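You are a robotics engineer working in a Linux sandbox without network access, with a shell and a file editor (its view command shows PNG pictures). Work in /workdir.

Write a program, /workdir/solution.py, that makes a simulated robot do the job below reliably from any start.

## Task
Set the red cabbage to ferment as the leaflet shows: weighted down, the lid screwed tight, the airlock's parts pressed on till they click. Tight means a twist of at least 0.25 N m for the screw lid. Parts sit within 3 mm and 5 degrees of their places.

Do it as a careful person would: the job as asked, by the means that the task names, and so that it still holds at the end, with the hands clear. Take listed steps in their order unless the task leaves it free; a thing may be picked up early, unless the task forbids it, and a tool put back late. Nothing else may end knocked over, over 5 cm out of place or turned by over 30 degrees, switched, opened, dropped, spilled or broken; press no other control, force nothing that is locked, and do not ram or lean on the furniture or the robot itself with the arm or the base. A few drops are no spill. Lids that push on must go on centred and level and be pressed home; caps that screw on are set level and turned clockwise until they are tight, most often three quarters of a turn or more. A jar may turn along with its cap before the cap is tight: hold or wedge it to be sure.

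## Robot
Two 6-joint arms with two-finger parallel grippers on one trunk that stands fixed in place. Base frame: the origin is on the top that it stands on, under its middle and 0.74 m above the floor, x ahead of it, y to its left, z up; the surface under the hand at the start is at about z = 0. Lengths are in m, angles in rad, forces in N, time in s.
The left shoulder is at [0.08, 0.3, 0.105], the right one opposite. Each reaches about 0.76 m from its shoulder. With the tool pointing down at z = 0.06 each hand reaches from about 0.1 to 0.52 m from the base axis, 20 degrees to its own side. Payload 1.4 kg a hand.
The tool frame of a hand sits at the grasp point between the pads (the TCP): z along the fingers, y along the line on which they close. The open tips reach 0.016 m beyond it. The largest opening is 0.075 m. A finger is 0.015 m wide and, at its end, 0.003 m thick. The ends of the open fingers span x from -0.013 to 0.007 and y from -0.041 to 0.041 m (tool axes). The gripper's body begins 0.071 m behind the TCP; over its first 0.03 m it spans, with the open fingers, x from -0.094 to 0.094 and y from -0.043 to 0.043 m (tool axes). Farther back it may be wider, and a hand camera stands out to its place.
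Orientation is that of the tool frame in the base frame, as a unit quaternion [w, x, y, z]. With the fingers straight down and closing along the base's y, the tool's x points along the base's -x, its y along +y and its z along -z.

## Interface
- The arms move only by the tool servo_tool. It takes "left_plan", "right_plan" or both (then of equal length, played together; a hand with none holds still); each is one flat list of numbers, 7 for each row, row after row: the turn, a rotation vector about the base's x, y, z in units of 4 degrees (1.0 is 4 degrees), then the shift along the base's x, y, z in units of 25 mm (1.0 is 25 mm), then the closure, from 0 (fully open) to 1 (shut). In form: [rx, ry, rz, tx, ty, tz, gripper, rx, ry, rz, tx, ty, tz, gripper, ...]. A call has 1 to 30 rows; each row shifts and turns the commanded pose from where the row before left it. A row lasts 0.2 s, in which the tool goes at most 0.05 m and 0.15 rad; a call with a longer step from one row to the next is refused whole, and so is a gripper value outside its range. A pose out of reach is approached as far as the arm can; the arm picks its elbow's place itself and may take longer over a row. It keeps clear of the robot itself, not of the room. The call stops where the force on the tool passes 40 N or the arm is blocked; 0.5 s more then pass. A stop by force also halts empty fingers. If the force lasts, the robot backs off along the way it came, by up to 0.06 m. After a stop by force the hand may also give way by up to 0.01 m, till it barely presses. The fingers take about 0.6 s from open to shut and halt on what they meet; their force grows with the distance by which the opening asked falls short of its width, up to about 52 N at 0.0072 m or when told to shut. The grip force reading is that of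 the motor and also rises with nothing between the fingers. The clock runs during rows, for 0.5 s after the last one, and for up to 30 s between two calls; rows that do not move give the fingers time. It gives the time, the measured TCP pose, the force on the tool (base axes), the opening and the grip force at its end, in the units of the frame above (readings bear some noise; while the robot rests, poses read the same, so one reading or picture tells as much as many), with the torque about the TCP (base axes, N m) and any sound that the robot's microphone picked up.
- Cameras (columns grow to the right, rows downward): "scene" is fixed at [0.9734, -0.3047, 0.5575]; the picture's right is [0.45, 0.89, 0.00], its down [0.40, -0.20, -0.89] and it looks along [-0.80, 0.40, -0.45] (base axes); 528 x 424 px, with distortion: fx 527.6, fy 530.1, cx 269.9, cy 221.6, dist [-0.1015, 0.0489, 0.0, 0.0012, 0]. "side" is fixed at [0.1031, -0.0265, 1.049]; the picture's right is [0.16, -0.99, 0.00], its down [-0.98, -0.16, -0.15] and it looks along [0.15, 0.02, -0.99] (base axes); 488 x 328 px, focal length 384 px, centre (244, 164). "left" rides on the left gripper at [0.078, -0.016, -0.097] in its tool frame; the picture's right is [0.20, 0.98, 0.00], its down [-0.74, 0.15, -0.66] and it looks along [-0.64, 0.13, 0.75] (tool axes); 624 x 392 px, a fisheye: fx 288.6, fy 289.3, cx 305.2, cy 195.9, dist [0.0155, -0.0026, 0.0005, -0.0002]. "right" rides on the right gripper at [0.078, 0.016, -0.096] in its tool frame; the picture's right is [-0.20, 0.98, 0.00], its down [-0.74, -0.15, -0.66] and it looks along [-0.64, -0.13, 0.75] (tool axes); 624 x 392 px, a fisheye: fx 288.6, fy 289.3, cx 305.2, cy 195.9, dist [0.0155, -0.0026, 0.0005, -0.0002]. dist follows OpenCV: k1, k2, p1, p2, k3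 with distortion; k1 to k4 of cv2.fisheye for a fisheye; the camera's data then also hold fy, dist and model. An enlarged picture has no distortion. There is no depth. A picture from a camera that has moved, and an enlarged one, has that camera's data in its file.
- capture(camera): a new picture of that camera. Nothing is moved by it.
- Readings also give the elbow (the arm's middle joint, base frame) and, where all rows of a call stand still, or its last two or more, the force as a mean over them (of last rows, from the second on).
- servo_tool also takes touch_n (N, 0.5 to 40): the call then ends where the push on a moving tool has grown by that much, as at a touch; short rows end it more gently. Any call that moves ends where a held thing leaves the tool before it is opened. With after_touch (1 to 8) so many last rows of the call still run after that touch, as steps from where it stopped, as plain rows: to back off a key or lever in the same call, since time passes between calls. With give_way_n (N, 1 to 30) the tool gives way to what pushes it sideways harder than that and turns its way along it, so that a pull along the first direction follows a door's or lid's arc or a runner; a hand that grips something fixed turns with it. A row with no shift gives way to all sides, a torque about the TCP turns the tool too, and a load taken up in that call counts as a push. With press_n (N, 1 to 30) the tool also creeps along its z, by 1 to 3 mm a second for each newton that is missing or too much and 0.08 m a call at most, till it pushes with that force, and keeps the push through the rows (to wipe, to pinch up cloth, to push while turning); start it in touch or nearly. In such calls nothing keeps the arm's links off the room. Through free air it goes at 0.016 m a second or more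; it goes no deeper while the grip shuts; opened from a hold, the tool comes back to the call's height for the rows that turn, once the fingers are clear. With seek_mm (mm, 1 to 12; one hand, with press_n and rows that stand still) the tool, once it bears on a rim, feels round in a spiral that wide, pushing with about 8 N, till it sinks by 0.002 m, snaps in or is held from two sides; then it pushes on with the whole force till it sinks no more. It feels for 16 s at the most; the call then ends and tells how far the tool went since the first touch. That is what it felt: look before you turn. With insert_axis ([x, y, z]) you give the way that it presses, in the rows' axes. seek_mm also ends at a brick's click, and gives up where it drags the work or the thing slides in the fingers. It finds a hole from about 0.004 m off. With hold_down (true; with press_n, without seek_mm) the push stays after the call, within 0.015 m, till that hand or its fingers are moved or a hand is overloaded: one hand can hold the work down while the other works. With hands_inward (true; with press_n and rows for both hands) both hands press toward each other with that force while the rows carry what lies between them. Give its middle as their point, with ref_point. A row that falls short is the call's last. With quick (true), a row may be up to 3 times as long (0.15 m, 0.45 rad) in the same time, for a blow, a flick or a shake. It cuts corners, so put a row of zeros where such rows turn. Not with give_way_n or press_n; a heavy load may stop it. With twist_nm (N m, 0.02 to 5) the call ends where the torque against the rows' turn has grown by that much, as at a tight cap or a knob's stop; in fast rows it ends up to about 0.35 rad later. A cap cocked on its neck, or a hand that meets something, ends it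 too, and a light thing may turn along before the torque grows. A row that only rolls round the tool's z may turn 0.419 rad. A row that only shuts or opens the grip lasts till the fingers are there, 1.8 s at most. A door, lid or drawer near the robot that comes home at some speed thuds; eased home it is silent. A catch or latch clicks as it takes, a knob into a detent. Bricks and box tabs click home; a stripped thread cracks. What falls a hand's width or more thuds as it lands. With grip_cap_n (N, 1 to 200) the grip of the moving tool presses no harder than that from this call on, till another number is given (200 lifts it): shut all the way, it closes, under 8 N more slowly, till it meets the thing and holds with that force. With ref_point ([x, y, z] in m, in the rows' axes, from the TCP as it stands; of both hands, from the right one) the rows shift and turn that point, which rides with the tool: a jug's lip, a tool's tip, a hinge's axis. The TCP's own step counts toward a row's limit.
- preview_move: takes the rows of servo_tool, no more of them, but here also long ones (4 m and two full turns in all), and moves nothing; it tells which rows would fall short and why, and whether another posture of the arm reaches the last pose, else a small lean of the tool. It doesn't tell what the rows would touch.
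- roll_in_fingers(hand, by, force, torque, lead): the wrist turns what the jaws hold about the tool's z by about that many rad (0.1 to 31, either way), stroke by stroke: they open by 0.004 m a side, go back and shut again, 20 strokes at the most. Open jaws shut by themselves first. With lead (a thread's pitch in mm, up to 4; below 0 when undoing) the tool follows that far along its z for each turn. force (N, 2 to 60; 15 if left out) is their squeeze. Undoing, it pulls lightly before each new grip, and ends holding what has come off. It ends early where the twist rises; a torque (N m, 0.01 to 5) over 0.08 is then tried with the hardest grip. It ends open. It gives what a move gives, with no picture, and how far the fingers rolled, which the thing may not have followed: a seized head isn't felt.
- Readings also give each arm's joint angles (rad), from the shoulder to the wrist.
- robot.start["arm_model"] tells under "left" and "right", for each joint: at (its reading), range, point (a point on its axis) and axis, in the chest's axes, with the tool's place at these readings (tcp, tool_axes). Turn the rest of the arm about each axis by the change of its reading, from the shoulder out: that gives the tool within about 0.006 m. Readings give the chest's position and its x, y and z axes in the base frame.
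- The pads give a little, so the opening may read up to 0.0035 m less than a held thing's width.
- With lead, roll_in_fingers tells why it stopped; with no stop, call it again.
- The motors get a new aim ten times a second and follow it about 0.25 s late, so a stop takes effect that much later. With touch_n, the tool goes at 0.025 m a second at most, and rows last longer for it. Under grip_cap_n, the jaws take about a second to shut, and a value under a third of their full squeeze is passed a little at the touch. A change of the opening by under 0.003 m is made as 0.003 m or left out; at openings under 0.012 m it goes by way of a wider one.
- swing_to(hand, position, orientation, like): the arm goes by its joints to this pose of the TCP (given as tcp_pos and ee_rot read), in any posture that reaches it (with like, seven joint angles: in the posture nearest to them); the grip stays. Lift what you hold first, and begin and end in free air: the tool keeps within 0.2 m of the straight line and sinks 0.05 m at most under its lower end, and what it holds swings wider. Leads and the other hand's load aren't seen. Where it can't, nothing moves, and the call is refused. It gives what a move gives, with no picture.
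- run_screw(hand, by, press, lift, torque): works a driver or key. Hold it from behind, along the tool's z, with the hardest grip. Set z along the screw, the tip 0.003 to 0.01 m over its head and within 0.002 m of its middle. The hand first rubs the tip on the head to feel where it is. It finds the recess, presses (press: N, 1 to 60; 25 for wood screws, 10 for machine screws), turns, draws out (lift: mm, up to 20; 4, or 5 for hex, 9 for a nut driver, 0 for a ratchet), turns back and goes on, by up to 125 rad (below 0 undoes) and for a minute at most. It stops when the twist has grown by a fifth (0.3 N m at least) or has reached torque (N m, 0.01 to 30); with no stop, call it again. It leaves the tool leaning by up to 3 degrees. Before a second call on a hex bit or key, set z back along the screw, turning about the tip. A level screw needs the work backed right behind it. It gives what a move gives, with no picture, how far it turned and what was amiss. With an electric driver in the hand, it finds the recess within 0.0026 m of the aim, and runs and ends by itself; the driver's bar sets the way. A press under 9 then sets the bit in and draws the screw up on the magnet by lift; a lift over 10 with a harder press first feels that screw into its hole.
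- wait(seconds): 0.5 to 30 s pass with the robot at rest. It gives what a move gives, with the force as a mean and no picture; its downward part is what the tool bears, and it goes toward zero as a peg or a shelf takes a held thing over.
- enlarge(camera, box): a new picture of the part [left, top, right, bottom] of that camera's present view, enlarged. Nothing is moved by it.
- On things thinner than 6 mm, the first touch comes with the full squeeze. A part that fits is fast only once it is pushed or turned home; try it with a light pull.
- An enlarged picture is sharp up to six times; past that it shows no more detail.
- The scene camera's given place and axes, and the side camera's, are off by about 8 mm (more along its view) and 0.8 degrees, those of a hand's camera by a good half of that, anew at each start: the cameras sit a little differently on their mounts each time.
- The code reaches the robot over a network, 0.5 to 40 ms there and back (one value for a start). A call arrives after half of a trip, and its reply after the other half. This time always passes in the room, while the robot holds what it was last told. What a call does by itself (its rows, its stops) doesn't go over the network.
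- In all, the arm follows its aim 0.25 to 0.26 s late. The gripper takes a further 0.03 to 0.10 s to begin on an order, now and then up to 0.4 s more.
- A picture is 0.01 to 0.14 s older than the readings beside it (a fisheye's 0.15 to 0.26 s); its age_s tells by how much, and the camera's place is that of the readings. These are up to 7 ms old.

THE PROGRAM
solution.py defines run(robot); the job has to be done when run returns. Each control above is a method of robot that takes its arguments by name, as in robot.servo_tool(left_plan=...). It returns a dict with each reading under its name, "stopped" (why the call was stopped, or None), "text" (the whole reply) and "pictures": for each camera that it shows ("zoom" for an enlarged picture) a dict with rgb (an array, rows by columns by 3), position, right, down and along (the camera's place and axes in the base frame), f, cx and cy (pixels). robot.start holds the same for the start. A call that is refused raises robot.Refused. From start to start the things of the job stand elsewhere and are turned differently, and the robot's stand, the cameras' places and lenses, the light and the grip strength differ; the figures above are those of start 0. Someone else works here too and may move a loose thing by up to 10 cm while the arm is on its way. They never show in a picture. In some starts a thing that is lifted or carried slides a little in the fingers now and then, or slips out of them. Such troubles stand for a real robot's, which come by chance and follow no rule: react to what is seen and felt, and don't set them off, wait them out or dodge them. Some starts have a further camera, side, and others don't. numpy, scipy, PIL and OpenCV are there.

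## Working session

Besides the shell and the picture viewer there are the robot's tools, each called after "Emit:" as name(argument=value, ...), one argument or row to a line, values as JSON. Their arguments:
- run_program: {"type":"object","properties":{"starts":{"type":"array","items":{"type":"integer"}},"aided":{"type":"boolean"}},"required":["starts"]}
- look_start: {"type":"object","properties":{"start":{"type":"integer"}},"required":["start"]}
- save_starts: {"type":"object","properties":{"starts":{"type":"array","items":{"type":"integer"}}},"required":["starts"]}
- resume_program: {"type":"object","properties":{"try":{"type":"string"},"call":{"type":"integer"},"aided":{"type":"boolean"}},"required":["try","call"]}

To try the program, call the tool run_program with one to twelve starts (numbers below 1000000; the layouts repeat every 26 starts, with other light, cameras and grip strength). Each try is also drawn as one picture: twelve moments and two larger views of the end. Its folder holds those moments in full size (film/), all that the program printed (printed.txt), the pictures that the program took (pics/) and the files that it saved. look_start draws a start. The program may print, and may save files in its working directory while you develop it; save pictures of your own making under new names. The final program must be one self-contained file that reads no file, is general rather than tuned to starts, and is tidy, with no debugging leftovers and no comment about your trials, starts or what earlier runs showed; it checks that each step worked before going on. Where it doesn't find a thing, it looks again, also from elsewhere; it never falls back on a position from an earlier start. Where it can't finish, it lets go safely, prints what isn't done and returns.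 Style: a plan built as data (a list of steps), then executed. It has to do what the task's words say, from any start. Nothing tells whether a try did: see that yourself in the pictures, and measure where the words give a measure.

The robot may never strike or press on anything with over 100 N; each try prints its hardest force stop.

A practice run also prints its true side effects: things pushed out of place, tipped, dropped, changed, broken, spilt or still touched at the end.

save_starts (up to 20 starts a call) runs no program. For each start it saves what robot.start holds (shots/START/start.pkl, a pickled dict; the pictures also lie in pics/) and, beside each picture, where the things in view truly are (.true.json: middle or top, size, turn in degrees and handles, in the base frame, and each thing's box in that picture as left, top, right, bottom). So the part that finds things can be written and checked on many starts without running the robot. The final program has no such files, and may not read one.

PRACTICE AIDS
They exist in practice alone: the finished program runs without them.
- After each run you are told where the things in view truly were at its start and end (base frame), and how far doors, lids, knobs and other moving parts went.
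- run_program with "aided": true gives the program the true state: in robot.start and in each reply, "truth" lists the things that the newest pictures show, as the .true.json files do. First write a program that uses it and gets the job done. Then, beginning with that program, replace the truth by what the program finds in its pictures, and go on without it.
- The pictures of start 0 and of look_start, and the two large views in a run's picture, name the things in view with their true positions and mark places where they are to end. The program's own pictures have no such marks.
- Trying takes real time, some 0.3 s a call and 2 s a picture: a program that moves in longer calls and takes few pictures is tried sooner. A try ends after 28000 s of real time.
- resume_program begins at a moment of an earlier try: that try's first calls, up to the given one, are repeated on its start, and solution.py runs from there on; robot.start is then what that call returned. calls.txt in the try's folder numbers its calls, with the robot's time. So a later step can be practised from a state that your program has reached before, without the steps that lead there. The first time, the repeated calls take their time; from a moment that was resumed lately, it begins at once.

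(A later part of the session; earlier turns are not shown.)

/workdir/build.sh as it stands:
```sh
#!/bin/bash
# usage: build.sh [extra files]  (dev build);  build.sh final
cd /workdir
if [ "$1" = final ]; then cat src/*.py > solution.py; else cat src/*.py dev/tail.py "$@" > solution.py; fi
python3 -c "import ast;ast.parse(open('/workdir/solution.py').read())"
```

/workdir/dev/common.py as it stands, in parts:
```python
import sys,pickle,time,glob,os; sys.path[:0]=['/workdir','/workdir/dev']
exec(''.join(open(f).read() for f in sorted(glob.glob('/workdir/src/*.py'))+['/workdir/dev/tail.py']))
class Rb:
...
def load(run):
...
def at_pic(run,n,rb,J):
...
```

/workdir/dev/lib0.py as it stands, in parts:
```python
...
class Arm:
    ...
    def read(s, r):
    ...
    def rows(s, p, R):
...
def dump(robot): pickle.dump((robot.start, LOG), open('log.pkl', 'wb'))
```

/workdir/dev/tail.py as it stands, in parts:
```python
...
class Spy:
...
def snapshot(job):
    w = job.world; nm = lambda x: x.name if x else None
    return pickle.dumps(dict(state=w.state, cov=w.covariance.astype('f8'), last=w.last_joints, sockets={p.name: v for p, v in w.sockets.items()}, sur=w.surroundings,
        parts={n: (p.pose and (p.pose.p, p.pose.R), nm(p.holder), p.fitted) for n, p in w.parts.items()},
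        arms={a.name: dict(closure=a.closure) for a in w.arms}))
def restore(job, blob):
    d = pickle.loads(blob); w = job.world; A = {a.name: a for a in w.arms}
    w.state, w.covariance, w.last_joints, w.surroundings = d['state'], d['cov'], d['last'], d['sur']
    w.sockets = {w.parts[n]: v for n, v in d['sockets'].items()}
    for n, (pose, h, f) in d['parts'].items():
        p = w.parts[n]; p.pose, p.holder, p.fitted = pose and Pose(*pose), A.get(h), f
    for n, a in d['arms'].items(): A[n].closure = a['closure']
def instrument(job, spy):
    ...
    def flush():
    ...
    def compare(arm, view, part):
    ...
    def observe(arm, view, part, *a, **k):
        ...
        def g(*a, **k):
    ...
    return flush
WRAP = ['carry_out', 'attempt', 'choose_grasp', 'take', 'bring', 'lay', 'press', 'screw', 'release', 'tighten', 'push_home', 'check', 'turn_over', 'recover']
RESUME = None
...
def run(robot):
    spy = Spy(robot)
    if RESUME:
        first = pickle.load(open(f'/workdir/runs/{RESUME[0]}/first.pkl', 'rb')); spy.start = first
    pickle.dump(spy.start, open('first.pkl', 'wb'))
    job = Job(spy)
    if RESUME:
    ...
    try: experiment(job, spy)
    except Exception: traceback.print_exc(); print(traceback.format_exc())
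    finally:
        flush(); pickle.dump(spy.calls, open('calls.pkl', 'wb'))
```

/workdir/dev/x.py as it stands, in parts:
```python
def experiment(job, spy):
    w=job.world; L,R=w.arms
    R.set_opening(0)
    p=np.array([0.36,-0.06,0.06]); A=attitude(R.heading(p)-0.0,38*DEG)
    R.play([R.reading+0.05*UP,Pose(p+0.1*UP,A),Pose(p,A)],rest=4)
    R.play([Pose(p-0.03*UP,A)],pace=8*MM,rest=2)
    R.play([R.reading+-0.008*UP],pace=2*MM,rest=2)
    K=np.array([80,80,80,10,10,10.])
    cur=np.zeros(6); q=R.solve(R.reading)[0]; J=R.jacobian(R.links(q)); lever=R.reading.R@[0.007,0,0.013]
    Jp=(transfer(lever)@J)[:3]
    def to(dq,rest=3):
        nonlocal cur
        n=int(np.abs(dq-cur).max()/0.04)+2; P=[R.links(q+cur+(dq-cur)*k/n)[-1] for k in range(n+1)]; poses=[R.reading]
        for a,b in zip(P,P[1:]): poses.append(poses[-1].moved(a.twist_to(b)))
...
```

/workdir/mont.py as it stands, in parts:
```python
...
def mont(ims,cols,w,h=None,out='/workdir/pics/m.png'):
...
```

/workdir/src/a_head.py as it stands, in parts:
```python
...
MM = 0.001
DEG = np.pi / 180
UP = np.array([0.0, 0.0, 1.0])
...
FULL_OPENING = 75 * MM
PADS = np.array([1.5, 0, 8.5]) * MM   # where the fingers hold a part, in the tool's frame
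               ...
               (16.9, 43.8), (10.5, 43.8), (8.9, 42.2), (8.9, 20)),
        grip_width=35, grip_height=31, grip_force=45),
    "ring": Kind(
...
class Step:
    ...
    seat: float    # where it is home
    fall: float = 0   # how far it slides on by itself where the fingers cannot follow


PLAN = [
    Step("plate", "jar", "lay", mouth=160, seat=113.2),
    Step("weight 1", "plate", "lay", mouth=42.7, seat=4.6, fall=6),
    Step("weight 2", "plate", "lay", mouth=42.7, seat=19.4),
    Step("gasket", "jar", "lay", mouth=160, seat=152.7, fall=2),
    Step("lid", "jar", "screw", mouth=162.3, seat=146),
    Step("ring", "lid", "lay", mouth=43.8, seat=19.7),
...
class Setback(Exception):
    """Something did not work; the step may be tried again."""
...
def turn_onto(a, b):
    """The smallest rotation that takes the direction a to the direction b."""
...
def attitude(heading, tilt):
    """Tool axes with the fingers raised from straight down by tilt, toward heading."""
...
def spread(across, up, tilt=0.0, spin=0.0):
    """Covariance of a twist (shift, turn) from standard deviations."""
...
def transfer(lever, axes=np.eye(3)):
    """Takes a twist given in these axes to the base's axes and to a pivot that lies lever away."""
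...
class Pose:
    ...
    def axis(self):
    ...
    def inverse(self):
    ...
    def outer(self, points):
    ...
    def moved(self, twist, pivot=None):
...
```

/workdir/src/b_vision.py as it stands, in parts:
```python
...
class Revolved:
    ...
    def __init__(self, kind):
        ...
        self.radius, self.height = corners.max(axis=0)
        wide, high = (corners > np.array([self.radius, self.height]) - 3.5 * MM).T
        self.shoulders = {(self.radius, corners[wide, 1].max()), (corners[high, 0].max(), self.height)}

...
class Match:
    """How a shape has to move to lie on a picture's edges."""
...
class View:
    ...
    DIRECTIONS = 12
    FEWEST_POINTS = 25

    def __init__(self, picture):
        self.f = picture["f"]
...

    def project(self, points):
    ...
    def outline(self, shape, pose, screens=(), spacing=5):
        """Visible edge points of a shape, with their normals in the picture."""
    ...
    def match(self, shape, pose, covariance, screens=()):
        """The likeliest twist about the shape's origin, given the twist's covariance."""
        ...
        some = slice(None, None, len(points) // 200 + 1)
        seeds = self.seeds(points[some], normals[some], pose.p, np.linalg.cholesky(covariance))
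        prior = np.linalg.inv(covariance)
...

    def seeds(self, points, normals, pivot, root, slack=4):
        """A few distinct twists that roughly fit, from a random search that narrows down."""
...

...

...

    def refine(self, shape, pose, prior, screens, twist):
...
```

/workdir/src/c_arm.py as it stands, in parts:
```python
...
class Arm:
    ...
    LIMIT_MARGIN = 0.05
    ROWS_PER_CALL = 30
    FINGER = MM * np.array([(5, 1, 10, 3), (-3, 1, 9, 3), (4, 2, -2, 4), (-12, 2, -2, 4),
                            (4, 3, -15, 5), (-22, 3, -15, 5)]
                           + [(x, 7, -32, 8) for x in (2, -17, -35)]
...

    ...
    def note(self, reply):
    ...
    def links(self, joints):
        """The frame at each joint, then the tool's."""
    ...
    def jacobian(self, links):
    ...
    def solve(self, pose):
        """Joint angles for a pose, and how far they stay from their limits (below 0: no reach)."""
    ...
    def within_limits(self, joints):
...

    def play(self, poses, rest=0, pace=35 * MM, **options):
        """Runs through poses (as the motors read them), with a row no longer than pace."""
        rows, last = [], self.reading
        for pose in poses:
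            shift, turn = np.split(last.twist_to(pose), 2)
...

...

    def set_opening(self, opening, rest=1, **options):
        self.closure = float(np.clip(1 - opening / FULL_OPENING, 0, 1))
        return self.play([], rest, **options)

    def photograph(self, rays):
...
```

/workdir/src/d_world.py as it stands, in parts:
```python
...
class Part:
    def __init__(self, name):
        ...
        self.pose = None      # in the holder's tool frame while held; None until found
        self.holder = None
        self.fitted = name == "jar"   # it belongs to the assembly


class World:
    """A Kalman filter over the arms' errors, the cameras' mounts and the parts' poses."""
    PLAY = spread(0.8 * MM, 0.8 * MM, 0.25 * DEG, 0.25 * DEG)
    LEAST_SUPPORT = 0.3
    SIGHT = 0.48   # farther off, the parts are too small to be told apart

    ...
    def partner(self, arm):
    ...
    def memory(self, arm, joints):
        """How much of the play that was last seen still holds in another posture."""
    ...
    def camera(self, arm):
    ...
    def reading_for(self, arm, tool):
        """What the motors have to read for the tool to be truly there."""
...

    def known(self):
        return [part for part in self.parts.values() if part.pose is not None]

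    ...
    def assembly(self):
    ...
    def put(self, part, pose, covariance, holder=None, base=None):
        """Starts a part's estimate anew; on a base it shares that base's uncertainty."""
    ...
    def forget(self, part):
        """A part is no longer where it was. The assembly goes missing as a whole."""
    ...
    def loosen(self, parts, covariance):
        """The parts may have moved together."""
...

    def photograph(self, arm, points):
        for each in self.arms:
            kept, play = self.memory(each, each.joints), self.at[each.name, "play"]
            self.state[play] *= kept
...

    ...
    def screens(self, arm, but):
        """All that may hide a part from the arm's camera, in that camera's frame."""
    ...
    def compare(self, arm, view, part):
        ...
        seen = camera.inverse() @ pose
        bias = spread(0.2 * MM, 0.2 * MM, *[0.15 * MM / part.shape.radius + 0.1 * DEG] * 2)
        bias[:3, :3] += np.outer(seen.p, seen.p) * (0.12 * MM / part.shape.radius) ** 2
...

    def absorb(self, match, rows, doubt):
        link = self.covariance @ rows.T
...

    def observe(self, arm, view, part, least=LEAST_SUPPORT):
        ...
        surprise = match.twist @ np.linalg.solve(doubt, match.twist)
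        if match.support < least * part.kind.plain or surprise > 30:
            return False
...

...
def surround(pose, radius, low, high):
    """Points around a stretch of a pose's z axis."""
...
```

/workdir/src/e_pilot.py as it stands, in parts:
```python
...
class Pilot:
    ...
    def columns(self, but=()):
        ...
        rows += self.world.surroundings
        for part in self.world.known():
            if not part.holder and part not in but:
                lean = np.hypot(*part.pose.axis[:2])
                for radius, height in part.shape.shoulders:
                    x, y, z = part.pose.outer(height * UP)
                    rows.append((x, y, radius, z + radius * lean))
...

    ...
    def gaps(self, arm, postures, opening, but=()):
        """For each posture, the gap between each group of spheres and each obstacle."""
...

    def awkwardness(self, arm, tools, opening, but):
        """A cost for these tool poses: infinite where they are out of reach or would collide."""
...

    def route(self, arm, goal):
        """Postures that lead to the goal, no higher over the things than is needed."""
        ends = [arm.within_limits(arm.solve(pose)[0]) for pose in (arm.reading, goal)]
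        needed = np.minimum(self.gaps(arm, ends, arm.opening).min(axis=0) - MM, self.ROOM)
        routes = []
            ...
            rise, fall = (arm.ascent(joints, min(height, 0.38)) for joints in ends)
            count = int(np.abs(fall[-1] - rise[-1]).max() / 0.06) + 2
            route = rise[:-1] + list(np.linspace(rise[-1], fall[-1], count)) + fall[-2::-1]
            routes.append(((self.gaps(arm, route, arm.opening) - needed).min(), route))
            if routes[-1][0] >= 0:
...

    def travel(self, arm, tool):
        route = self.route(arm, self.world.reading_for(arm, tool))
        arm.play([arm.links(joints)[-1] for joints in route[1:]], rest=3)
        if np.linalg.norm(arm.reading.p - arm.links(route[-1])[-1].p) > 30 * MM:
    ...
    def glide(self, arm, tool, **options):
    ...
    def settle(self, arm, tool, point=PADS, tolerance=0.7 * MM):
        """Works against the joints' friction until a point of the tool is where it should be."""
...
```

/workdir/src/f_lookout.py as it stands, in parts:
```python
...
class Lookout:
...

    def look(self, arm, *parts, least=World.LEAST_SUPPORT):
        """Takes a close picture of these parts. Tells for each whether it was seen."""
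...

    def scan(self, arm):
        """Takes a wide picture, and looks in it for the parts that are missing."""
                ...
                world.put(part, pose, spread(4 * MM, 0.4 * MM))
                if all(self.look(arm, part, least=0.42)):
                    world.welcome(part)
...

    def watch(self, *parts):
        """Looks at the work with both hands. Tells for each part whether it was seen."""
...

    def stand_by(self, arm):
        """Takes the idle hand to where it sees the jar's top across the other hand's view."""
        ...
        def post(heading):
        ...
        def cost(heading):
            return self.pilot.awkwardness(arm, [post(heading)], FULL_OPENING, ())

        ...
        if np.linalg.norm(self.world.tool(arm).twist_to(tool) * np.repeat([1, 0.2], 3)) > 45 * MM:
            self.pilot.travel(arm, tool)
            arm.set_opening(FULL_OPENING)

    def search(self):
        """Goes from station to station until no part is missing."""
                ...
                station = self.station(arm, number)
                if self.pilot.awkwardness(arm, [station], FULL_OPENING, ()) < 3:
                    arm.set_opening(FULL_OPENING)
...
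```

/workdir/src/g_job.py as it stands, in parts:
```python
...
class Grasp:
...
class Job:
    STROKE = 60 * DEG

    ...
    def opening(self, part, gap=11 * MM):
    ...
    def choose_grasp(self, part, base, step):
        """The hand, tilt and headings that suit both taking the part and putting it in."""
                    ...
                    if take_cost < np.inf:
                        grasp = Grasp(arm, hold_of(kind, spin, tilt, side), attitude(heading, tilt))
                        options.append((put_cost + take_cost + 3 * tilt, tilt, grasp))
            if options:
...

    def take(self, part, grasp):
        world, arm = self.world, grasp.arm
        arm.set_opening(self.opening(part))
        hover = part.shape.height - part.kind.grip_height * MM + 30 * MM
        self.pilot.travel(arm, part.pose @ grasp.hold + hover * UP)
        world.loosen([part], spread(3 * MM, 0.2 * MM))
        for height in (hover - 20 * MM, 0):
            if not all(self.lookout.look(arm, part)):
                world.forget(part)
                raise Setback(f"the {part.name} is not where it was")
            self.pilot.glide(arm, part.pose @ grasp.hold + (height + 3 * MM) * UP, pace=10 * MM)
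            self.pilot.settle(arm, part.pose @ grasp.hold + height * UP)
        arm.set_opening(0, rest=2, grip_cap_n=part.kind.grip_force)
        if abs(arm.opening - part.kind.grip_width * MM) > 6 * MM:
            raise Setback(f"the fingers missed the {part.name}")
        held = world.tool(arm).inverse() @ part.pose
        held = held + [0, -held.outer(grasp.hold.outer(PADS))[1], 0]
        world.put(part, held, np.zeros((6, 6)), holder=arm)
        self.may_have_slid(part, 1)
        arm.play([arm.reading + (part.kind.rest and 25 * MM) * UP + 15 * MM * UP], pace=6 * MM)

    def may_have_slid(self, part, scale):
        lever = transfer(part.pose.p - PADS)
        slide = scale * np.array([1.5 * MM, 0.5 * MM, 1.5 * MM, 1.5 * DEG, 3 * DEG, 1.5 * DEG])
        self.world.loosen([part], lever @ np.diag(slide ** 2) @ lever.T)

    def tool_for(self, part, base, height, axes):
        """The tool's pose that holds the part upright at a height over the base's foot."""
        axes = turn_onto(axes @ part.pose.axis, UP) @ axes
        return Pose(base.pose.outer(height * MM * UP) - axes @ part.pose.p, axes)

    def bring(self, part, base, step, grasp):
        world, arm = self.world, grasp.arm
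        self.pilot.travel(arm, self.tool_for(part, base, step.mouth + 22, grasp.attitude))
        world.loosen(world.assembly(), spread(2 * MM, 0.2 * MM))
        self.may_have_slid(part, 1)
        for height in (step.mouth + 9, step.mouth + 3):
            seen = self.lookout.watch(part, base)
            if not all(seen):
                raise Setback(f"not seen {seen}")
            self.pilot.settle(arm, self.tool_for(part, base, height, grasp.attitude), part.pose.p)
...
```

```bash
cd /workdir && cat > dev/s5.py <<'EOF'
exec(open('/workdir/dev/common.py').read())
np.set_printoptions(precision=3,suppress=True,linewidth=200)
run=sys.argv[1]
rb,J=load(run); A={a.name:a for a in J.world.arms}; cmd={h:a.reading for h,a in A.items()}; D=[]
for n,name,k,r in pickle.load(open(f'runs/{run}/calls.pkl','rb')):
    if name!='servo_tool': continue
    h='left' if 'left_plan' in k else 'right'; a=A[h]; rows=np.reshape(k[h+'_plan'],(-1,7))
    for t in np.c_[rows[:,3:6]*.025,rows[:,:3]*4*DEG]: cmd[h]=cmd[h].moved(t)
    a.note(r)
    if n==int(sys.argv[2]): cmd[h]=a.reading
    q=a.solve(a.reading)[0]; d=a.solve(cmd[h])[0]-q; tau=-a.jacobian(a.links(q)).T@np.r_[a.force,a.torque]
    print(n,h[0],'dq',d,'tau',tau.round(2),'cmd-meas',((cmd[h].p-a.reading.p)*1e3).round(1),'p',(a.reading.p*1e3).round(1),a.force)
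EOF
export OMP_NUM_THREADS=1 OPENBLAS_NUM_THREADS=1; python3 dev/s5.py 010_start0 3 | tail -4
python3 - <<'EOF'
s=open('/workdir/dev/x.py').read()
s=s.replace("R.set_opening(0)","R.set_opening(0.015)").replace("R.reading+0.05*UP,","R.reading+0.01*UP,").replace("[80,80,80,10,10,10.]","[300,300,300,25,25,25.]")
s=s.replace("    R.play([R.reading+-0.008*UP],pace=2*MM,rest=2)\n","    R.play([R.reading+-0.003*UP],pace=2*MM,rest=2)\n").replace("Pose(p-0.03*UP,A)","Pose(p-0.028*UP,A)").replace("rest=3):","rest=2):").replace("np.abs(dq-cur).max()/0.04","np.abs(dq-cur).max()/0.03")
open('/workdir/dev/x.py','w').write(s)
s=open('/workdir/dev/tail.py').read()
s=s.replace("traceback.print_exc(); print(traceback.format_exc())","print(traceback.format_exc()[-900:])").replace("        flush(); pickle.dump(spy.calls, open('calls.pkl', 'wb'))","        flush(); pickle.dump(spy.calls, open('calls.pkl', 'wb')); print(' ' * 2500 + '.')")
open('/workdir/dev/tail.py','w').write(s)
EOF
./build.sh dev/x.py
```

```text
4 r dq [-0.001  0.    -0.003  0.009 -0.007 -0.009] tau [ 0.41  1.3   1.14  0.32 -0.14 -0.01] cmd-meas [-1.1 -0.4 -0.1] p [358.6 -59.3  30.2] [ 0.5 -0.9  3.8]
5 r dq [-0.001  0.004  0.006  0.031 -0.008 -0.007] tau [ 0.27  3.77  2.49  0.46 -0.06 -0.03] cmd-meas [-7.3 -5.3 -6.8] p [364.8 -54.4  28.9] [-2.3 -2.7 11.2]
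6 r dq [-0.001  0.023  0.007  0.116 -0.007 -0.007] tau [ 0.2   9.34  6.05  1.37 -0.07  0.02] cmd-meas [-23.9 -18.6 -22.3] p [363.7 -55.4  22.5] [-6.6 -6.  27.1]
7 r dq [-0.001  0.059  0.033  0.182 -0.001 -0.007] tau [ 0.44  5.03  1.95 -0.19 -0.2   0.06] cmd-meas [-45.5 -37.3 -47.4] p [366.3 -52.   28.4] [-6.9 -7.  15.6]
```

Emit:
run_program(
  starts=[0],
  aided=true,
)

```text
start 0: the program ran to its end; ended at 28 s after 18 calls; force stops 0; side effects: none; picture: runs/011_start0/film.png
truly, at the start (base frame, m): red cabbage jar middle [0.336, 0.066, 0.092], turned -90.0 degrees; press plate middle [0.411, 0.181, 0.034], turned -90.0 degrees; stoneware weight middle [0.428, 0.289, 0.02], turned -90.0 degrees; stoneware weight middle [0.343, 0.289, 0.02], turned -90.0 degrees; silicone gasket middle [0.261, 0.181, 0.017], turned -90.0 degrees; month ring middle [0.251, 0.291, 0.017], turned -90.0 degrees; airlock float middle [0.311, -0.234, 0.028], turned -90.0 degrees; screw lid middle [0.406, -0.188, 0.034], turned -90.0 degrees; rubber bung middle [0.232, -0.158, 0.039], turned -90.0 degrees; airlock cup middle [0.232, -0.215, 0.056], turned -90.0 degrees; airlock cap middle [0.306, -0.153, 0.018], turned -90.0 degrees; blue t-shirt middle [0.299, -0.478, 0.044], its own corners (two of the hem, then the upper outer ends) [[0.308, -0.572, 0.003], [0.281, -0.468, 0.002], [0.428, -0.559, 0.012], [0.24, -0.547, 0.001]], the middle of its top edge [0.332, -0.368, 0.005], 12% lying open; airlock block middle [0.232, -0.188, 0.026], turned -90.0 degrees; beech work board middle [0.336, 0.034, 0.006], turned -90.0 degrees; folded blue t-shirt middle [0.617, -0.461, 0.009], turned -1.0 degrees; folded blue t-shirt middle [0.622, -0.478,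 0.029], turned 1.0 degrees
truly, at the end (base frame, m): red cabbage jar middle [0.336, 0.066, 0.092], turned -90.0 degrees; press plate middle [0.411, 0.181, 0.034], turned -90.0 degrees; stoneware weight middle [0.428, 0.289, 0.02], turned -90.0 degrees; stoneware weight middle [0.343, 0.289, 0.02], turned -90.0 degrees; silicone gasket middle [0.261, 0.181, 0.017], turned -90.0 degrees; month ring middle [0.251, 0.291, 0.017], turned -90.0 degrees; airlock float middle [0.312, -0.234, 0.028], turned -90.0 degrees; screw lid middle [0.407, -0.188, 0.034], turned -90.0 degrees; rubber bung middle [0.233, -0.158, 0.039], turned -90.0 degrees; airlock cup middle [0.233, -0.215, 0.056], turned -90.0 degrees; airlock cap middle [0.307, -0.153, 0.018], turned -90.0 degrees; beech work board middle [0.336, 0.034, 0.006], turned -90.0 degrees; airlock block middle [0.233, -0.188, 0.026], turned -90.0 degrees; cabbage leaflet middle [0.629, -0.003, 0.133], turned -83.0 degrees; blue t-shirt middle [0.299, -0.478, 0.044], its own corners (two of the hem, then the upper outer ends) [[0.308, -0.572, 0.003], [0.281, -0.468, 0.002], [0.428, -0.559, 0.012], [0.24, -0.547, 0.001]], the middle of its top edge [0.332, -0.368, 0.005], 12% lying open
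                                                                                                                                                                                                                                                                                                                                                                                                                                                                                                                                                                                                                                                                                                                                                                                                                                                                                                                                                                                                                                                                                                                                                                                                                                                                                                                                                                                                                                                                                                                                                                                                                                                                                                                                                                                                                                                                                                                                                                                                                                                                                                                                                                                                                                                                                                                                                                                                                                                                                                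                                                                                                  .
```

```bash
cd /workdir && export OMP_NUM_THREADS=1 OPENBLAS_NUM_THREADS=1; python3 dev/s5.py 011_start0 0
```

```text
1 r dq [-0.001 -0.     0.    -0.    -0.002 -0.001] tau [-0.37  0.23  0.38  0.21  0.22 -0.05] cmd-meas [ 0.  -0.1  0. ] p [ 399.1 -296.8  130.8] [1.  1.1 0.8]
2 r dq [ 0.002 -0.003  0.005 -0.011  0.008 -0.01 ] tau [-0.33  1.17  1.29  0.45  0.19 -0.07] cmd-meas [ 1.6 -0.2  0.7] p [358.4 -59.9  59.3] [0.  1.1 3.3]
3 r dq [-0.001  0.002  0.003 -0.012  0.008 -0.007] tau [-0.02  0.75  1.24  0.57  0.06 -0.02] cmd-meas [ 2.4 -0.5 -0.2] p [359.2 -59.7  32.9] [1.6 1.3 1.9]
4 r dq [-0.     0.001  0.004 -0.008  0.006 -0.01 ] tau [ 0.48  0.91  0.91  0.3  -0.15  0.01] cmd-meas [ 1.3 -0.9 -0.6] p [360.3 -59.3  30.3] [ 1.  -0.8  2.6]
5 r dq [-0.001  0.006  0.007  0.019  0.005 -0.011] tau [-0.29  2.78  0.96 -0.3   0.13 -0.05] cmd-meas [-4.4 -5.7 -6.5] p [360.1 -59.2  29.5] [-5.1 -3.1  9. ]
6 r dq [ 0.001  0.012  0.008  0.046  0.006 -0.009] tau [ 0.24  5.52  4.27  1.14 -0.15  0.03] cmd-meas [-10.1  -9.7 -12. ] p [359.9 -60.   28.6] [-2.  -2.3 15.9]
7 r dq [ 0.001  0.015  0.014  0.069  0.008 -0.008] tau [ 0.1   6.79  4.56  0.93 -0.1   0.02] cmd-meas [-15.7 -14.4 -16.8] p [359.4 -60.2  27.3] [-4.7 -4.  20. ]
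8 r dq [ 0.001  0.015  0.014  0.069  0.008 -0.008] tau [-0.3   6.78  4.37  0.78  0.08  0.03] cmd-meas [-15.7 -14.4 -16.8] p [359.4 -60.2  27.3] [-5.8 -3.7 20.2]
9 r dq [-0.001  0.018  0.002  0.036  0.005 -0.008] tau [-0.15  5.74  4.11  0.94  0.03  0.01] cmd-meas [ -6.9  -7.6 -11.3] p [360.3 -59.1  28.7] [-3.6 -2.4 16.9]
10 r dq [ 0.002  0.018  0.006  0.086  0.006 -0.007] tau [-0.42  6.4   4.91  1.35  0.14 -0.07] cmd-meas [-17.3 -14.8 -17.4] p [361.  -59.8  27.9] [-3.6 -1.3 18.3]
11 r dq [ 0.002  0.016  0.017  0.117  0.007 -0.007] tau [-0.01  6.42  4.74  1.25 -0.06 -0.04] cmd-meas [-25.9 -21.6 -22.4] p [359.6 -61.   26.7] [-3.5 -2.5 18.3]
12 r dq [ 0.001  0.015  0.013  0.076  0.006 -0.009] tau [-0.3   5.89  3.65  0.66  0.07 -0.01] cmd-meas [-17.1 -14.9 -17.3] p [360.8 -59.7  27.8] [-5.6 -3.4 17.3]
13 r dq [ 0.003  0.015  0.011  0.079 -0.018 -0.   ] tau [ 0.09  5.34  3.2   0.49 -0.18 -0.01] cmd-meas [-20.3 -11.  -17.2] p [359.6 -58.1  27.8] [-5.  -3.9 15.9]
14 r dq [ 0.003  0.015  0.014  0.102  0.007 -0.006] tau [ 0.14  7.17  4.72  1.03 -0.15  0.02] cmd-meas [-22.5 -18.7 -20. ] p [360.  -60.8  24.7] [-5.2 -4.4 20.8]
15 r dq [ 0.003  0.011  0.007  0.056  0.008 -0.005] tau [-0.    4.29  2.96  0.69 -0.04 -0.  ] cmd-meas [-11.6 -10.1 -12.1] p [361.4 -59.6  28.7] [-2.9 -2.2 12.4]
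16 r dq [ 0.002  0.004  0.006  0.029  0.008 -0.006] tau [-0.01  2.92  2.05  0.49 -0.03 -0.01] cmd-meas [-6.2 -5.8 -6.4] p [361.9 -59.1  29.4] [-1.9 -1.4  8.4]
17 r dq [-0.002 -0.001  0.001  0.005  0.003 -0.007] tau [ 0.36 -0.53 -1.66 -0.97 -0.12  0.04] cmd-meas [-0.3 -2.2 -0.9] p [361.9 -58.   30.6] [-2.8 -3.5 -0.7]
18 r dq [-0.    -0.006  0.     0.01   0.004 -0.007] tau [ 0.34 -0.84 -0.25  0.18 -0.11  0.  ] cmd-meas [-0.8 -2.   1. ] p [362.4 -58.2  48.7] [ 2.1  0.6 -2.8]
```

```bash
cd /workdir && python3 - <<'EOF'
s=open('dev/tail.py').read()
s=s.replace("print(' ' * 2500 + '.')","print('-' * 2500)")
open('dev/tail.py','w').write(s)

s=open('src/c_arm.py').read()
s=s.replace("    ROWS_PER_CALL = 30\n","    ROWS_PER_CALL = 30\n    STIFFNESS = np.array([350, 350, 350, 13, 13, 10])   # N m per rad\n")
s=s.replace('''    def play(self, poses, rest=0, pace=35 * MM, **options):
        """Runs through poses (as the motors read them), with a row no longer than pace."""
        rows, last = [], self.reading
''','''    def bearing_down(self, pose, force):
        """What to ask of the soft joints so that the tool, held at pose, pushes straight down."""
        joints = self.solve(pose)[0]
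        J = transfer(pose.R @ PADS) @ self.jacobian(self.links(joints))
        return self.links(self.within_limits(joints - force * J[2] / self.STIFFNESS))[-1]

    def play(self, poses, rest=0, pace=38 * MM, start=None, **options):
        """Runs through poses (as the motors read them), with a row no longer than pace."""
        rows, last = [], start or self.reading
''')
s=s.replace('''    def set_opening(self, opening, rest=1, **options):
        self.closure = float(np.clip(1 - opening / FULL_OPENING, 0, 1))
        return self.play([], rest, **options)
''','''    def aim_opening(self, opening):
        """The fingers go there along with the next move."""
        self.closure = float(np.clip(1 - opening / FULL_OPENING, 0, 1))

    def open(self, opening):
        self.aim_opening(opening)
        self.play([], rest=1)

    def grip(self, force):
        self.aim_opening(0)
        self.play([], rest=2, grip_cap_n=force)
''')
open('src/c_arm.py','w').write(s)

s=open('src/d_world.py').read()
s=s.replace("PLAY = spread(0.8 * MM, 0.8 * MM, 0.25 * DEG, 0.25 * DEG)","PLAY = spread(1.2 * MM, 1.2 * MM, 0.3 * DEG, 0.3 * DEG)   # what no model of an arm tells")
old=s[s.index("        bias = spread(0.2 * MM, 0.2 * MM, *["):s.index("    def absorb(")]
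new='''        bias = spread(0.2 * MM, 0.2 * MM, *[0.2 * MM / part.shape.size + 0.1 * DEG] * 2)
        bias[:3, :3] += np.outer(seen.p, seen.p) * (0.15 * MM / part.shape.radius) ** 2
        from_middle = transfer(-seen.axis * part.shape.height / 2)
        doubt = rows @ self.covariance @ rows.T + from_middle @ bias @ from_middle.T
        return view.match(part.shape, seen, doubt, self.screens(arm, part)), rows, doubt

'''
s=s.replace(old,new)
s=s.replace("kept, play = self.memory(each, each.joints), self.at[each.name, \"play\"]","kept, play = 0.9 * self.memory(each, each.joints), self.at[each.name, \"play\"]")
s=s.replace("or surprise > 30:","or surprise > 50:")
s=s.replace('''    def photograph(self''','''    def strain(self, arm):
        """The arm bears on something, and bends in a way that its motors do not read."""
        play = self.at[arm.name, "play"]
        self.covariance[play, play] += 3 * self.PLAY

    def photograph(self''')
open('src/d_world.py','w').write(s)

s=open('src/b_vision.py').read()
s=s.replace("        wide, high = (corners","        self.size = max(self.radius, self.height / 2)\n        wide, high = (corners")
old=s[s.index("        seeds = self.seeds(points[some]"):s.index("    def seeds(")]
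new='''        root, prior = np.linalg.cholesky(covariance), np.linalg.inv(covariance)
        lenient = prior / self.LENIENCE ** 2
        seeds = self.seeds(points[some], normals[some], pose.p, self.LENIENCE * root)
        best = max((self.refine(shape, pose, lenient, screens, seed) for seed in seeds),
                   key=lambda m: m.support - 0.004 * m.twist @ lenient @ m.twist)
        twist = np.linalg.solve(best.information + prior, (best.information + lenient) @ best.twist)
        return Match(twist, best.information, best.support)

'''
s=s.replace(old,new).replace("    FEWEST_POINTS = 25\n","    FEWEST_POINTS = 25\n    LENIENCE = 1.6   # the search goes this much farther than the doubt suggests\n")
open('src/b_vision.py','w').write(s)

s=open('src/a_head.py').read()
s=s.replace("grip_width=35, grip_height=31","grip_width=36, grip_height=35")
s=s.replace("fingers cannot follow\n","fingers cannot follow\n    ease: float = 6   # how far each finger opens to let go\n")
s=s.replace("seat=4.6, fall=6)","seat=4.8, fall=6, ease=3)").replace("seat=19.4)","seat=19.7, fall=1, ease=4)").replace("seat=152.7, fall=2","seat=152.7, fall=1").replace("mouth=162.3, seat=146","mouth=162.3, seat=150")
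open('src/a_head.py','w').write(s)

s=open('src/f_lookout.py').read()
old=s[s.index("    def look("):s.index("    def scan(")]
new='''    def close_up(self, arm, parts):
        points = [surround(self.world.pose(part), part.shape.radius + 16 * MM, -10 * MM,
                           part.shape.height + 10 * MM) for part in parts]
        return self.world.photograph(arm, np.vstack(points))

    def track(self, arm, view, part):
        """Sees a part in a view, also if it has slid or been pushed a little."""
        if self.world.observe(arm, view, part):
            return True
        before = self.world.covariance.copy()
        self.world.unsettle(part, 4)
        if self.world.observe(arm, view, part, World.CLEAR_SUPPORT):
            return True
        self.world.covariance = before
        return False

    def locate(self, arm, part):
        if not self.track(arm, self.close_up(arm, [part]), part):
            self.world.forget(part)
            raise Setback(f"the {part.name} is not where it was")

    def watch(self, arms, part, base):
        """Looks at a part and its base with each of these hands. Gives those that were seen."""
        seen = set()
        for arm in arms:
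            view = self.close_up(arm, [part, base])
            order = [part, base] if part.holder is arm else [base, part]
            seen |= {each for each in order if self.track(arm, view, each)}
        return seen

'''
s=s.replace(old,new)
old=s[s.index("    def watch(self, *parts)"):s.index("    def stand_by")]
s=s.replace(old,"")
s=s.replace("if all(self.look(arm, part, least=0.42)):","if world.observe(arm, self.close_up(arm, [part]), part, World.CLEAR_SUPPORT):")
s=s.replace("""            self.pilot.travel(arm, tool)
            arm.set_opening(FULL_OPENING)
""","""            self.pilot.travel(arm, tool, FULL_OPENING)
""").replace("""                    arm.set_opening(FULL_OPENING)
                    self.pilot.travel(arm, station)
""","""                    self.pilot.travel(arm, station, FULL_OPENING)
""").replace("""                if self.pilot.awkwardness(arm, [station], FULL_OPENING, ()) < 3:""","""                if not self.world.load(arm) and self.pilot.awkwardness(arm, [station]) < 3:""").replace("awkwardness(arm, [post(heading)], FULL_OPENING, ())","awkwardness(arm, [post(heading)])")
open('src/f_lookout.py','w').write(s)

s=open('src/d_world.py').read()
s=s.replace("    LEAST_SUPPORT = 0.3\n","    LEAST_SUPPORT = 0.33\n    CLEAR_SUPPORT = 0.42\n")
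s=s.replace('''    def strain(self''','''    def unsettle(self, part, scale=1.0):
        """The part may have slid in the fingers, or been pushed where it stands."""
        if part.holder:
            lever = transfer(part.pose.p - PADS)
            self.loosen([part], scale ** 2 * lever @ self.SLIDE @ lever.T)
        else:
            self.loosen(self.assembly() if part.fitted else [part], scale ** 2 * self.PUSH)

    def strain(self''')
s=s.replace("    LEAST_SUPPORT =","    SLIDE = np.diag([1.5 * MM, 0.5 * MM, 1.5 * MM, 1.5 * DEG, 3 * DEG, 1.5 * DEG]) ** 2\n    PUSH = spread(2.5 * MM, 0.2 * MM)\n    LEAST_SUPPORT =",1)
s=s.replace('''    def known(self''','''    def load(self, arm):
        return next((part for part in self.known() if part.holder is arm), None)

    def known(self''')
open('src/d_world.py','w').write(s)

s=open('src/e_pilot.py').read()
s=s.replace("""        for part in self.world.known():
            if part.holder is arm:
                rims = surround(tool @ part.pose, part.shape.radius, 0, part.shape.height)
                groups.append(np.c_[rims, np.zeros(len(rims))])
""","""        if part := self.world.load(arm):
            rims = surround(tool @ part.pose, part.shape.radius, 0, part.shape.height)
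            groups.append(np.c_[rims, np.zeros(len(rims))])
""")
s=s.replace("def awkwardness(self, arm, tools, opening, but):","def awkwardness(self, arm, tools, opening=FULL_OPENING, but=()):")
s=s.replace("def route(self, arm, goal):","def route(self, arm, goal, opening):").replace("self.gaps(arm, ends, arm.opening)","self.gaps(arm, ends, opening)").replace("self.gaps(arm, route, arm.opening)","self.gaps(arm, route, opening)")
s=s.replace("""    def travel(self, arm, tool):
        route = self.route(arm, self.world.reading_for(arm, tool))
""","""    def travel(self, arm, tool, opening=None):
        route = self.route(arm, self.world.reading_for(arm, tool), opening or arm.opening)
        if opening:
            arm.aim_opening(opening)
""").replace("route[1:]], rest=3)","route[1:]], rest=2)").replace(".max() / 0.06) + 2",".max() / 0.07) + 2")
open('src/e_pilot.py','w').write(s)

s=open('src/g_job.py').read()
i=s.index("    def take(")
s=s[:i]+'''    def take(self, part, grasp):
        world, arm = self.world, grasp.arm
        hover = part.shape.height - part.kind.grip_height * MM + 30 * MM
        self.pilot.travel(arm, part.pose @ grasp.hold + hover * UP, self.opening(part))
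        for height in (12 * MM, MM):
            world.unsettle(part)
            self.lookout.locate(arm, part)
            self.pilot.glide(arm, part.pose @ grasp.hold + height * UP, pace=10 * MM, rest=1)
        self.pilot.settle(arm, part.pose @ grasp.hold, tolerance=MM)
        self.seize(arm, part, grasp.hold.outer(PADS))
        part.grasp = grasp
        arm.play([arm.reading + (40 if part.kind.rest else 15) * MM * UP], pace=8 * MM)

    def seize(self, arm, part, middle):
        """Shuts the fingers on a part, which brings this point of it midway between them."""
        arm.grip(part.kind.grip_force)
        held = self.world.tool(arm).inverse() @ part.pose
        self.world.put(part, held + [0, -held.outer(middle)[1], 0], np.zeros((6, 6)), holder=arm)
        self.world.unsettle(part, 0.7)
        self.check_held(part)

    def check_held(self, part):
        if abs(part.holder.opening - part.kind.grip_width * MM) > 5 * MM:
            self.world.forget(part)
            raise Setback(f"the {part.name} is not between the fingers")

    def tool_for(self, part, base, height, axes):
        """The tool's pose that holds the part upright at a height over the base's foot."""
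        axes = turn_onto(axes @ part.pose.axis, UP) @ axes
        return Pose(base.pose.outer(height * MM * UP) - axes @ part.pose.p, axes)

    def offer(self, part, base, step):
        """Brings the part right over its base."""
        world, arm, axes = self.world, part.holder, part.grasp.attitude
        self.pilot.travel(arm, self.tool_for(part, base, step.mouth + 22, axes))
        for height, doubt in ((step.mouth + 9, 1), (step.mouth + 2.5, 0.4)):
            self.check_held(part)
            world.unsettle(base, doubt)
            world.unsettle(part, doubt)
            seen = self.lookout.watch([world.partner(arm), arm], part, base)
            if len(seen) < 2:
                raise Setback(f"not seen")
            self.pilot.settle(arm, self.tool_for(part, base, height, axes), part.pose.p, 2 * doubt * MM)

    def height_of(self, part, base):
        return (self.world.pose(part).p - base.pose.p)[2] / MM

    def lower(self, part, base, height):
        arm = part.holder
        tool = self.world.tool(arm) + (height - self.height_of(part, base)) * MM * UP
        return self.pilot.glide(arm, tool, pace=4 * MM, rest=1)

    def glance(self, part, base):
        """Has the idle hand see how a held part sits on its base."""
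        self.world.strain(part.holder)
        self.world.unsettle(part)
        self.world.unsettle(base, 0.4)
        return self.lookout.watch([self.world.partner(part.holder)], part, base)

    def release(self, part, base, step):
        world, arm = self.world, part.holder
        arm.open(self.opening(part, step.ease * MM))
        world.put(part, Pose(base.pose.outer(step.seat * MM * UP)),
                  spread(1.2 * MM, 2.5 * MM, 2 * DEG), base=base)
        part.fitted = True
        top = max(each.pose.p[2] + each.shape.height for each in world.assembly())
        arm.play([arm.reading + (top + 28 * MM - world.tool(arm).p[2]) * UP], pace=8 * MM, rest=1)
        self.lookout.watch([world.partner(arm), arm], part, base)

    def lay(self, part, base, step):
        self.lower(part, base, step.seat + step.fall)
        self.glance(part, base)
        self.release(part, base, step)

    def press(self, part, base, step):
        arm = part.holder
        self.lower(part, base, step.seat)
        self.glance(part, base)
        for force in (6, 12, 18, 24):
            here, loaded = arm.reading, arm.bearing_down(arm.reading, force)
            reply = arm.play([loaded], pace=10 * MM, rest=1)
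            self.glance(part, base)
            arm.play([here], start=loaded, pace=20 * MM)
            if "click" in reply["text"]:
                break
        self.release(part, base, step)

    def arc(self, arm, pivot, angle):
        """Poses, as the motors read them, that swing the tool about an upright axis."""
        tool, angles = self.world.tool(arm), np.linspace(0, angle, int(abs(angle) / (6.5 * DEG)) + 2)
        return [self.world.reading_for(arm, tool.moved(np.r_[0, 0, 0, a * UP], pivot)) for a in angles]

    def screw(self, part, base, step):
        arm, world = part.holder, self.world
        self.lower(part, base, step.seat + 2)
        self.glance(part, base)
        for stroke in range(7):
            arc = self.arc(arm, world.pose(part).p, -self.STROKE)
            loaded = [arm.bearing_down(pose, 9) for pose in arc]
            arm.play(loaded[:1], start=arc[0], pace=15 * MM)
            reply = arm.play(loaded[1:], start=loaded[0], twist_nm=0.45)
            if not reply["stopped"]:
                arm.play(arc[-1:], start=loaded[-1], pace=20 * MM)
            self.glance(part, base)
            if reply["stopped"]:
                break
            arm.open(self.opening(part, 9 * MM))
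            pose = Pose(base.pose.outer(self.height_of(part, base) * MM * UP))
            world.put(part, pose, spread(MM, MM, DEG), base=base)
            middle = part.kind.grip_height * MM * UP
            arm.play([each + 2 * MM * UP for each in self.arc(arm, pose.p, self.STROKE)[1:]])
            axes = part.grasp.attitude
            self.pilot.settle(arm, Pose(pose.outer(middle) - axes @ PADS, axes), tolerance=MM)
            self.seize(arm, part, middle)
        self.release(part, base, step)

    def carry_out(self, step):
        part, base = self.world.parts[step.part], self.world.parts[step.base]
        self.lookout.search()
        if part.pose is None or base.pose is None:
            raise Setback("not found")
        grasp = self.choose_grasp(part, base, step)
        self.lookout.stand_by(self.world.partner(grasp.arm))
        self.take(part, grasp)
        self.offer(part, base, step)
        getattr(self, step.action)(part, base, step)


def run(robot):
    job = Job(robot)
    for step in PLAN:
        job.carry_out(step)
'''
s=s.replace("STROKE = 60 * DEG","STROKE = 75 * DEG").replace("attitude(heading, tilt))\n","attitude(heading + sweep[-1], tilt))\n")
open('src/g_job.py','w').write(s)
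s=open('src/d_world.py').read()
s=s.replace("        self.holder = None\n","        self.holder = None\n        self.grasp = None\n",1)
open('src/d_world.py','w').write(s)
s=open('dev/tail.py').read()
s=s.replace("'bring',","'offer',").replace("nm(p.holder), p.fitted) for n, p in w.parts.items()},","nm(p.holder), p.fitted) for n, p in w.parts.items()},\n        grasps={n: (p.grasp.arm.name, p.grasp.hold.p, p.grasp.hold.R, p.grasp.attitude) for n, p in w.parts.items() if p.grasp},")
s=s.replace("    for n, a in d['arms'].items():","    for n, g in d.get('grasps', {}).items(): w.parts[n].grasp = Grasp(A[g[0]], Pose(g[1], g[2]), g[3])\n    for n, a in d['arms'].items():")
open('dev/tail.py','w').write(s)
EOF
cat > dev/s6.py <<'EOF'
exec(open('/workdir/dev/common.py').read())
from mont import mont
run=sys.argv[1]; rb,J=load(run); W=J.world; ims=[]
for arg in sys.argv[2:]:
    n,*names=arg.split(':'); a,v,pic,T=at_pic(run,int(n),rb,J); im=np.ascontiguousarray(pic['rgb'][...,::-1]); W.strain(a) if os.environ.get('STRAIN') else 0
    for nm in names:
        p=W.parts[nm.replace('_',' ')]; t=time.time(); m,rows,d=W.compare(a,v,p); seen=(W.camera(a).inverse()@W.pose(p)).moved(m.twist)
        for u in v.project(v.outline(p.shape,seen,W.screens(a,p),9)[0]): cv2.circle(im,tuple(int(x*8) for x in u),7,(0,255,0),-1,cv2.LINE_AA,3)
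        print(n,nm,'s%.2f x%.0f'%(m.support,m.twist@np.linalg.solve(d,m.twist)),m.twist[:3]*1e3,m.twist[3:]/DEG,'sd',np.sqrt(np.diag(d))[:3]*1e3,'%.2fs'%(time.time()-t))
        if m.support>.3: W.absorb(m,rows,d)
    ims.append(im[::-1,::-1])
mont(ims,min(3,len(ims)),624)
EOF
export OMP_NUM_THREADS=1 OPENBLAS_NUM_THREADS=1; STRAIN=1 python3 dev/s6.py 009_start0 186:jar:lid 192:jar:lid 200:jar:lid; python3 dev/s2.py 0 3 18; ./build.sh
```

```text
186 jar s0.57 x24 [ 2.   6.6 -0.1] [-2.7 -0.2 -0.4] sd [4.4 3.8 3.9] 0.19s
186 lid s0.64 x78 [-2.3 -6.2  7.2] [ 1.8 -0.4 -0.4] sd [1.  0.8 1.6] 0.07s
192 jar s0.60 x12 [ 0.9  5.7 -4.2] [-0.6  0.1 -0.8] sd [3.5 3.2 2.9] 0.14s
192 lid s0.62 x16 [-2.3 -2.2  6.2] [0.9 0.  0.6] sd [2.3 1.2 2.4] 0.07s
200 jar s0.46 x2 [0.5 2.3 0.2] [-0.   0.1  0.6] sd [4.  3.2 3.5] 0.14s
200 lid s0.68 x2 [ 0.2  1.1 -1.2] [ 1.7 -0.4 -2.7] sd [2.9 2.1 2.8] 0.10s
0 [0.34 0.07] plat:l t20 h0 g33 | weig:l t20 h0 g35 | weig:l t20 h0 g48 | gask:l t20 h0 g33 | lid:r t35 h15 g23 | ring:l t25 h30 g46 | bung:r t35 h45 g3 | cup:r t40 h-30 g18 | floa:r t45 h0 g19 | cap:r t40 h-30 g16 7s
3 [0.26 0.05] plat:l t20 h-0 g35 | weig:l t15 h-0 g31 | weig:l t15 h15 g34 | gask:l t15 h45 g18 | lid:r t30 h15 g27 | ring:l t20 h30 g5 | bung:r t30 h45 g3 | cup:r t35 h-75 g4 | floa:r t40 h-30 g19 | cap:r t35 h-30 g21 6s
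18 [0.37 0.06] plat:l t25 h-0 g32 | weig:l t20 h0 g39 | weig:l t20 h-0 g47 | gask:l t20 h0 g33 | lid:r t40 h-30 g25 | ring:l t25 h15 g40 | bung:r t35 h60 g3 | cup:r t40 h30 g18 | floa:r t45 h0 g21 | cap:r t45 h-15 g11 7s
```

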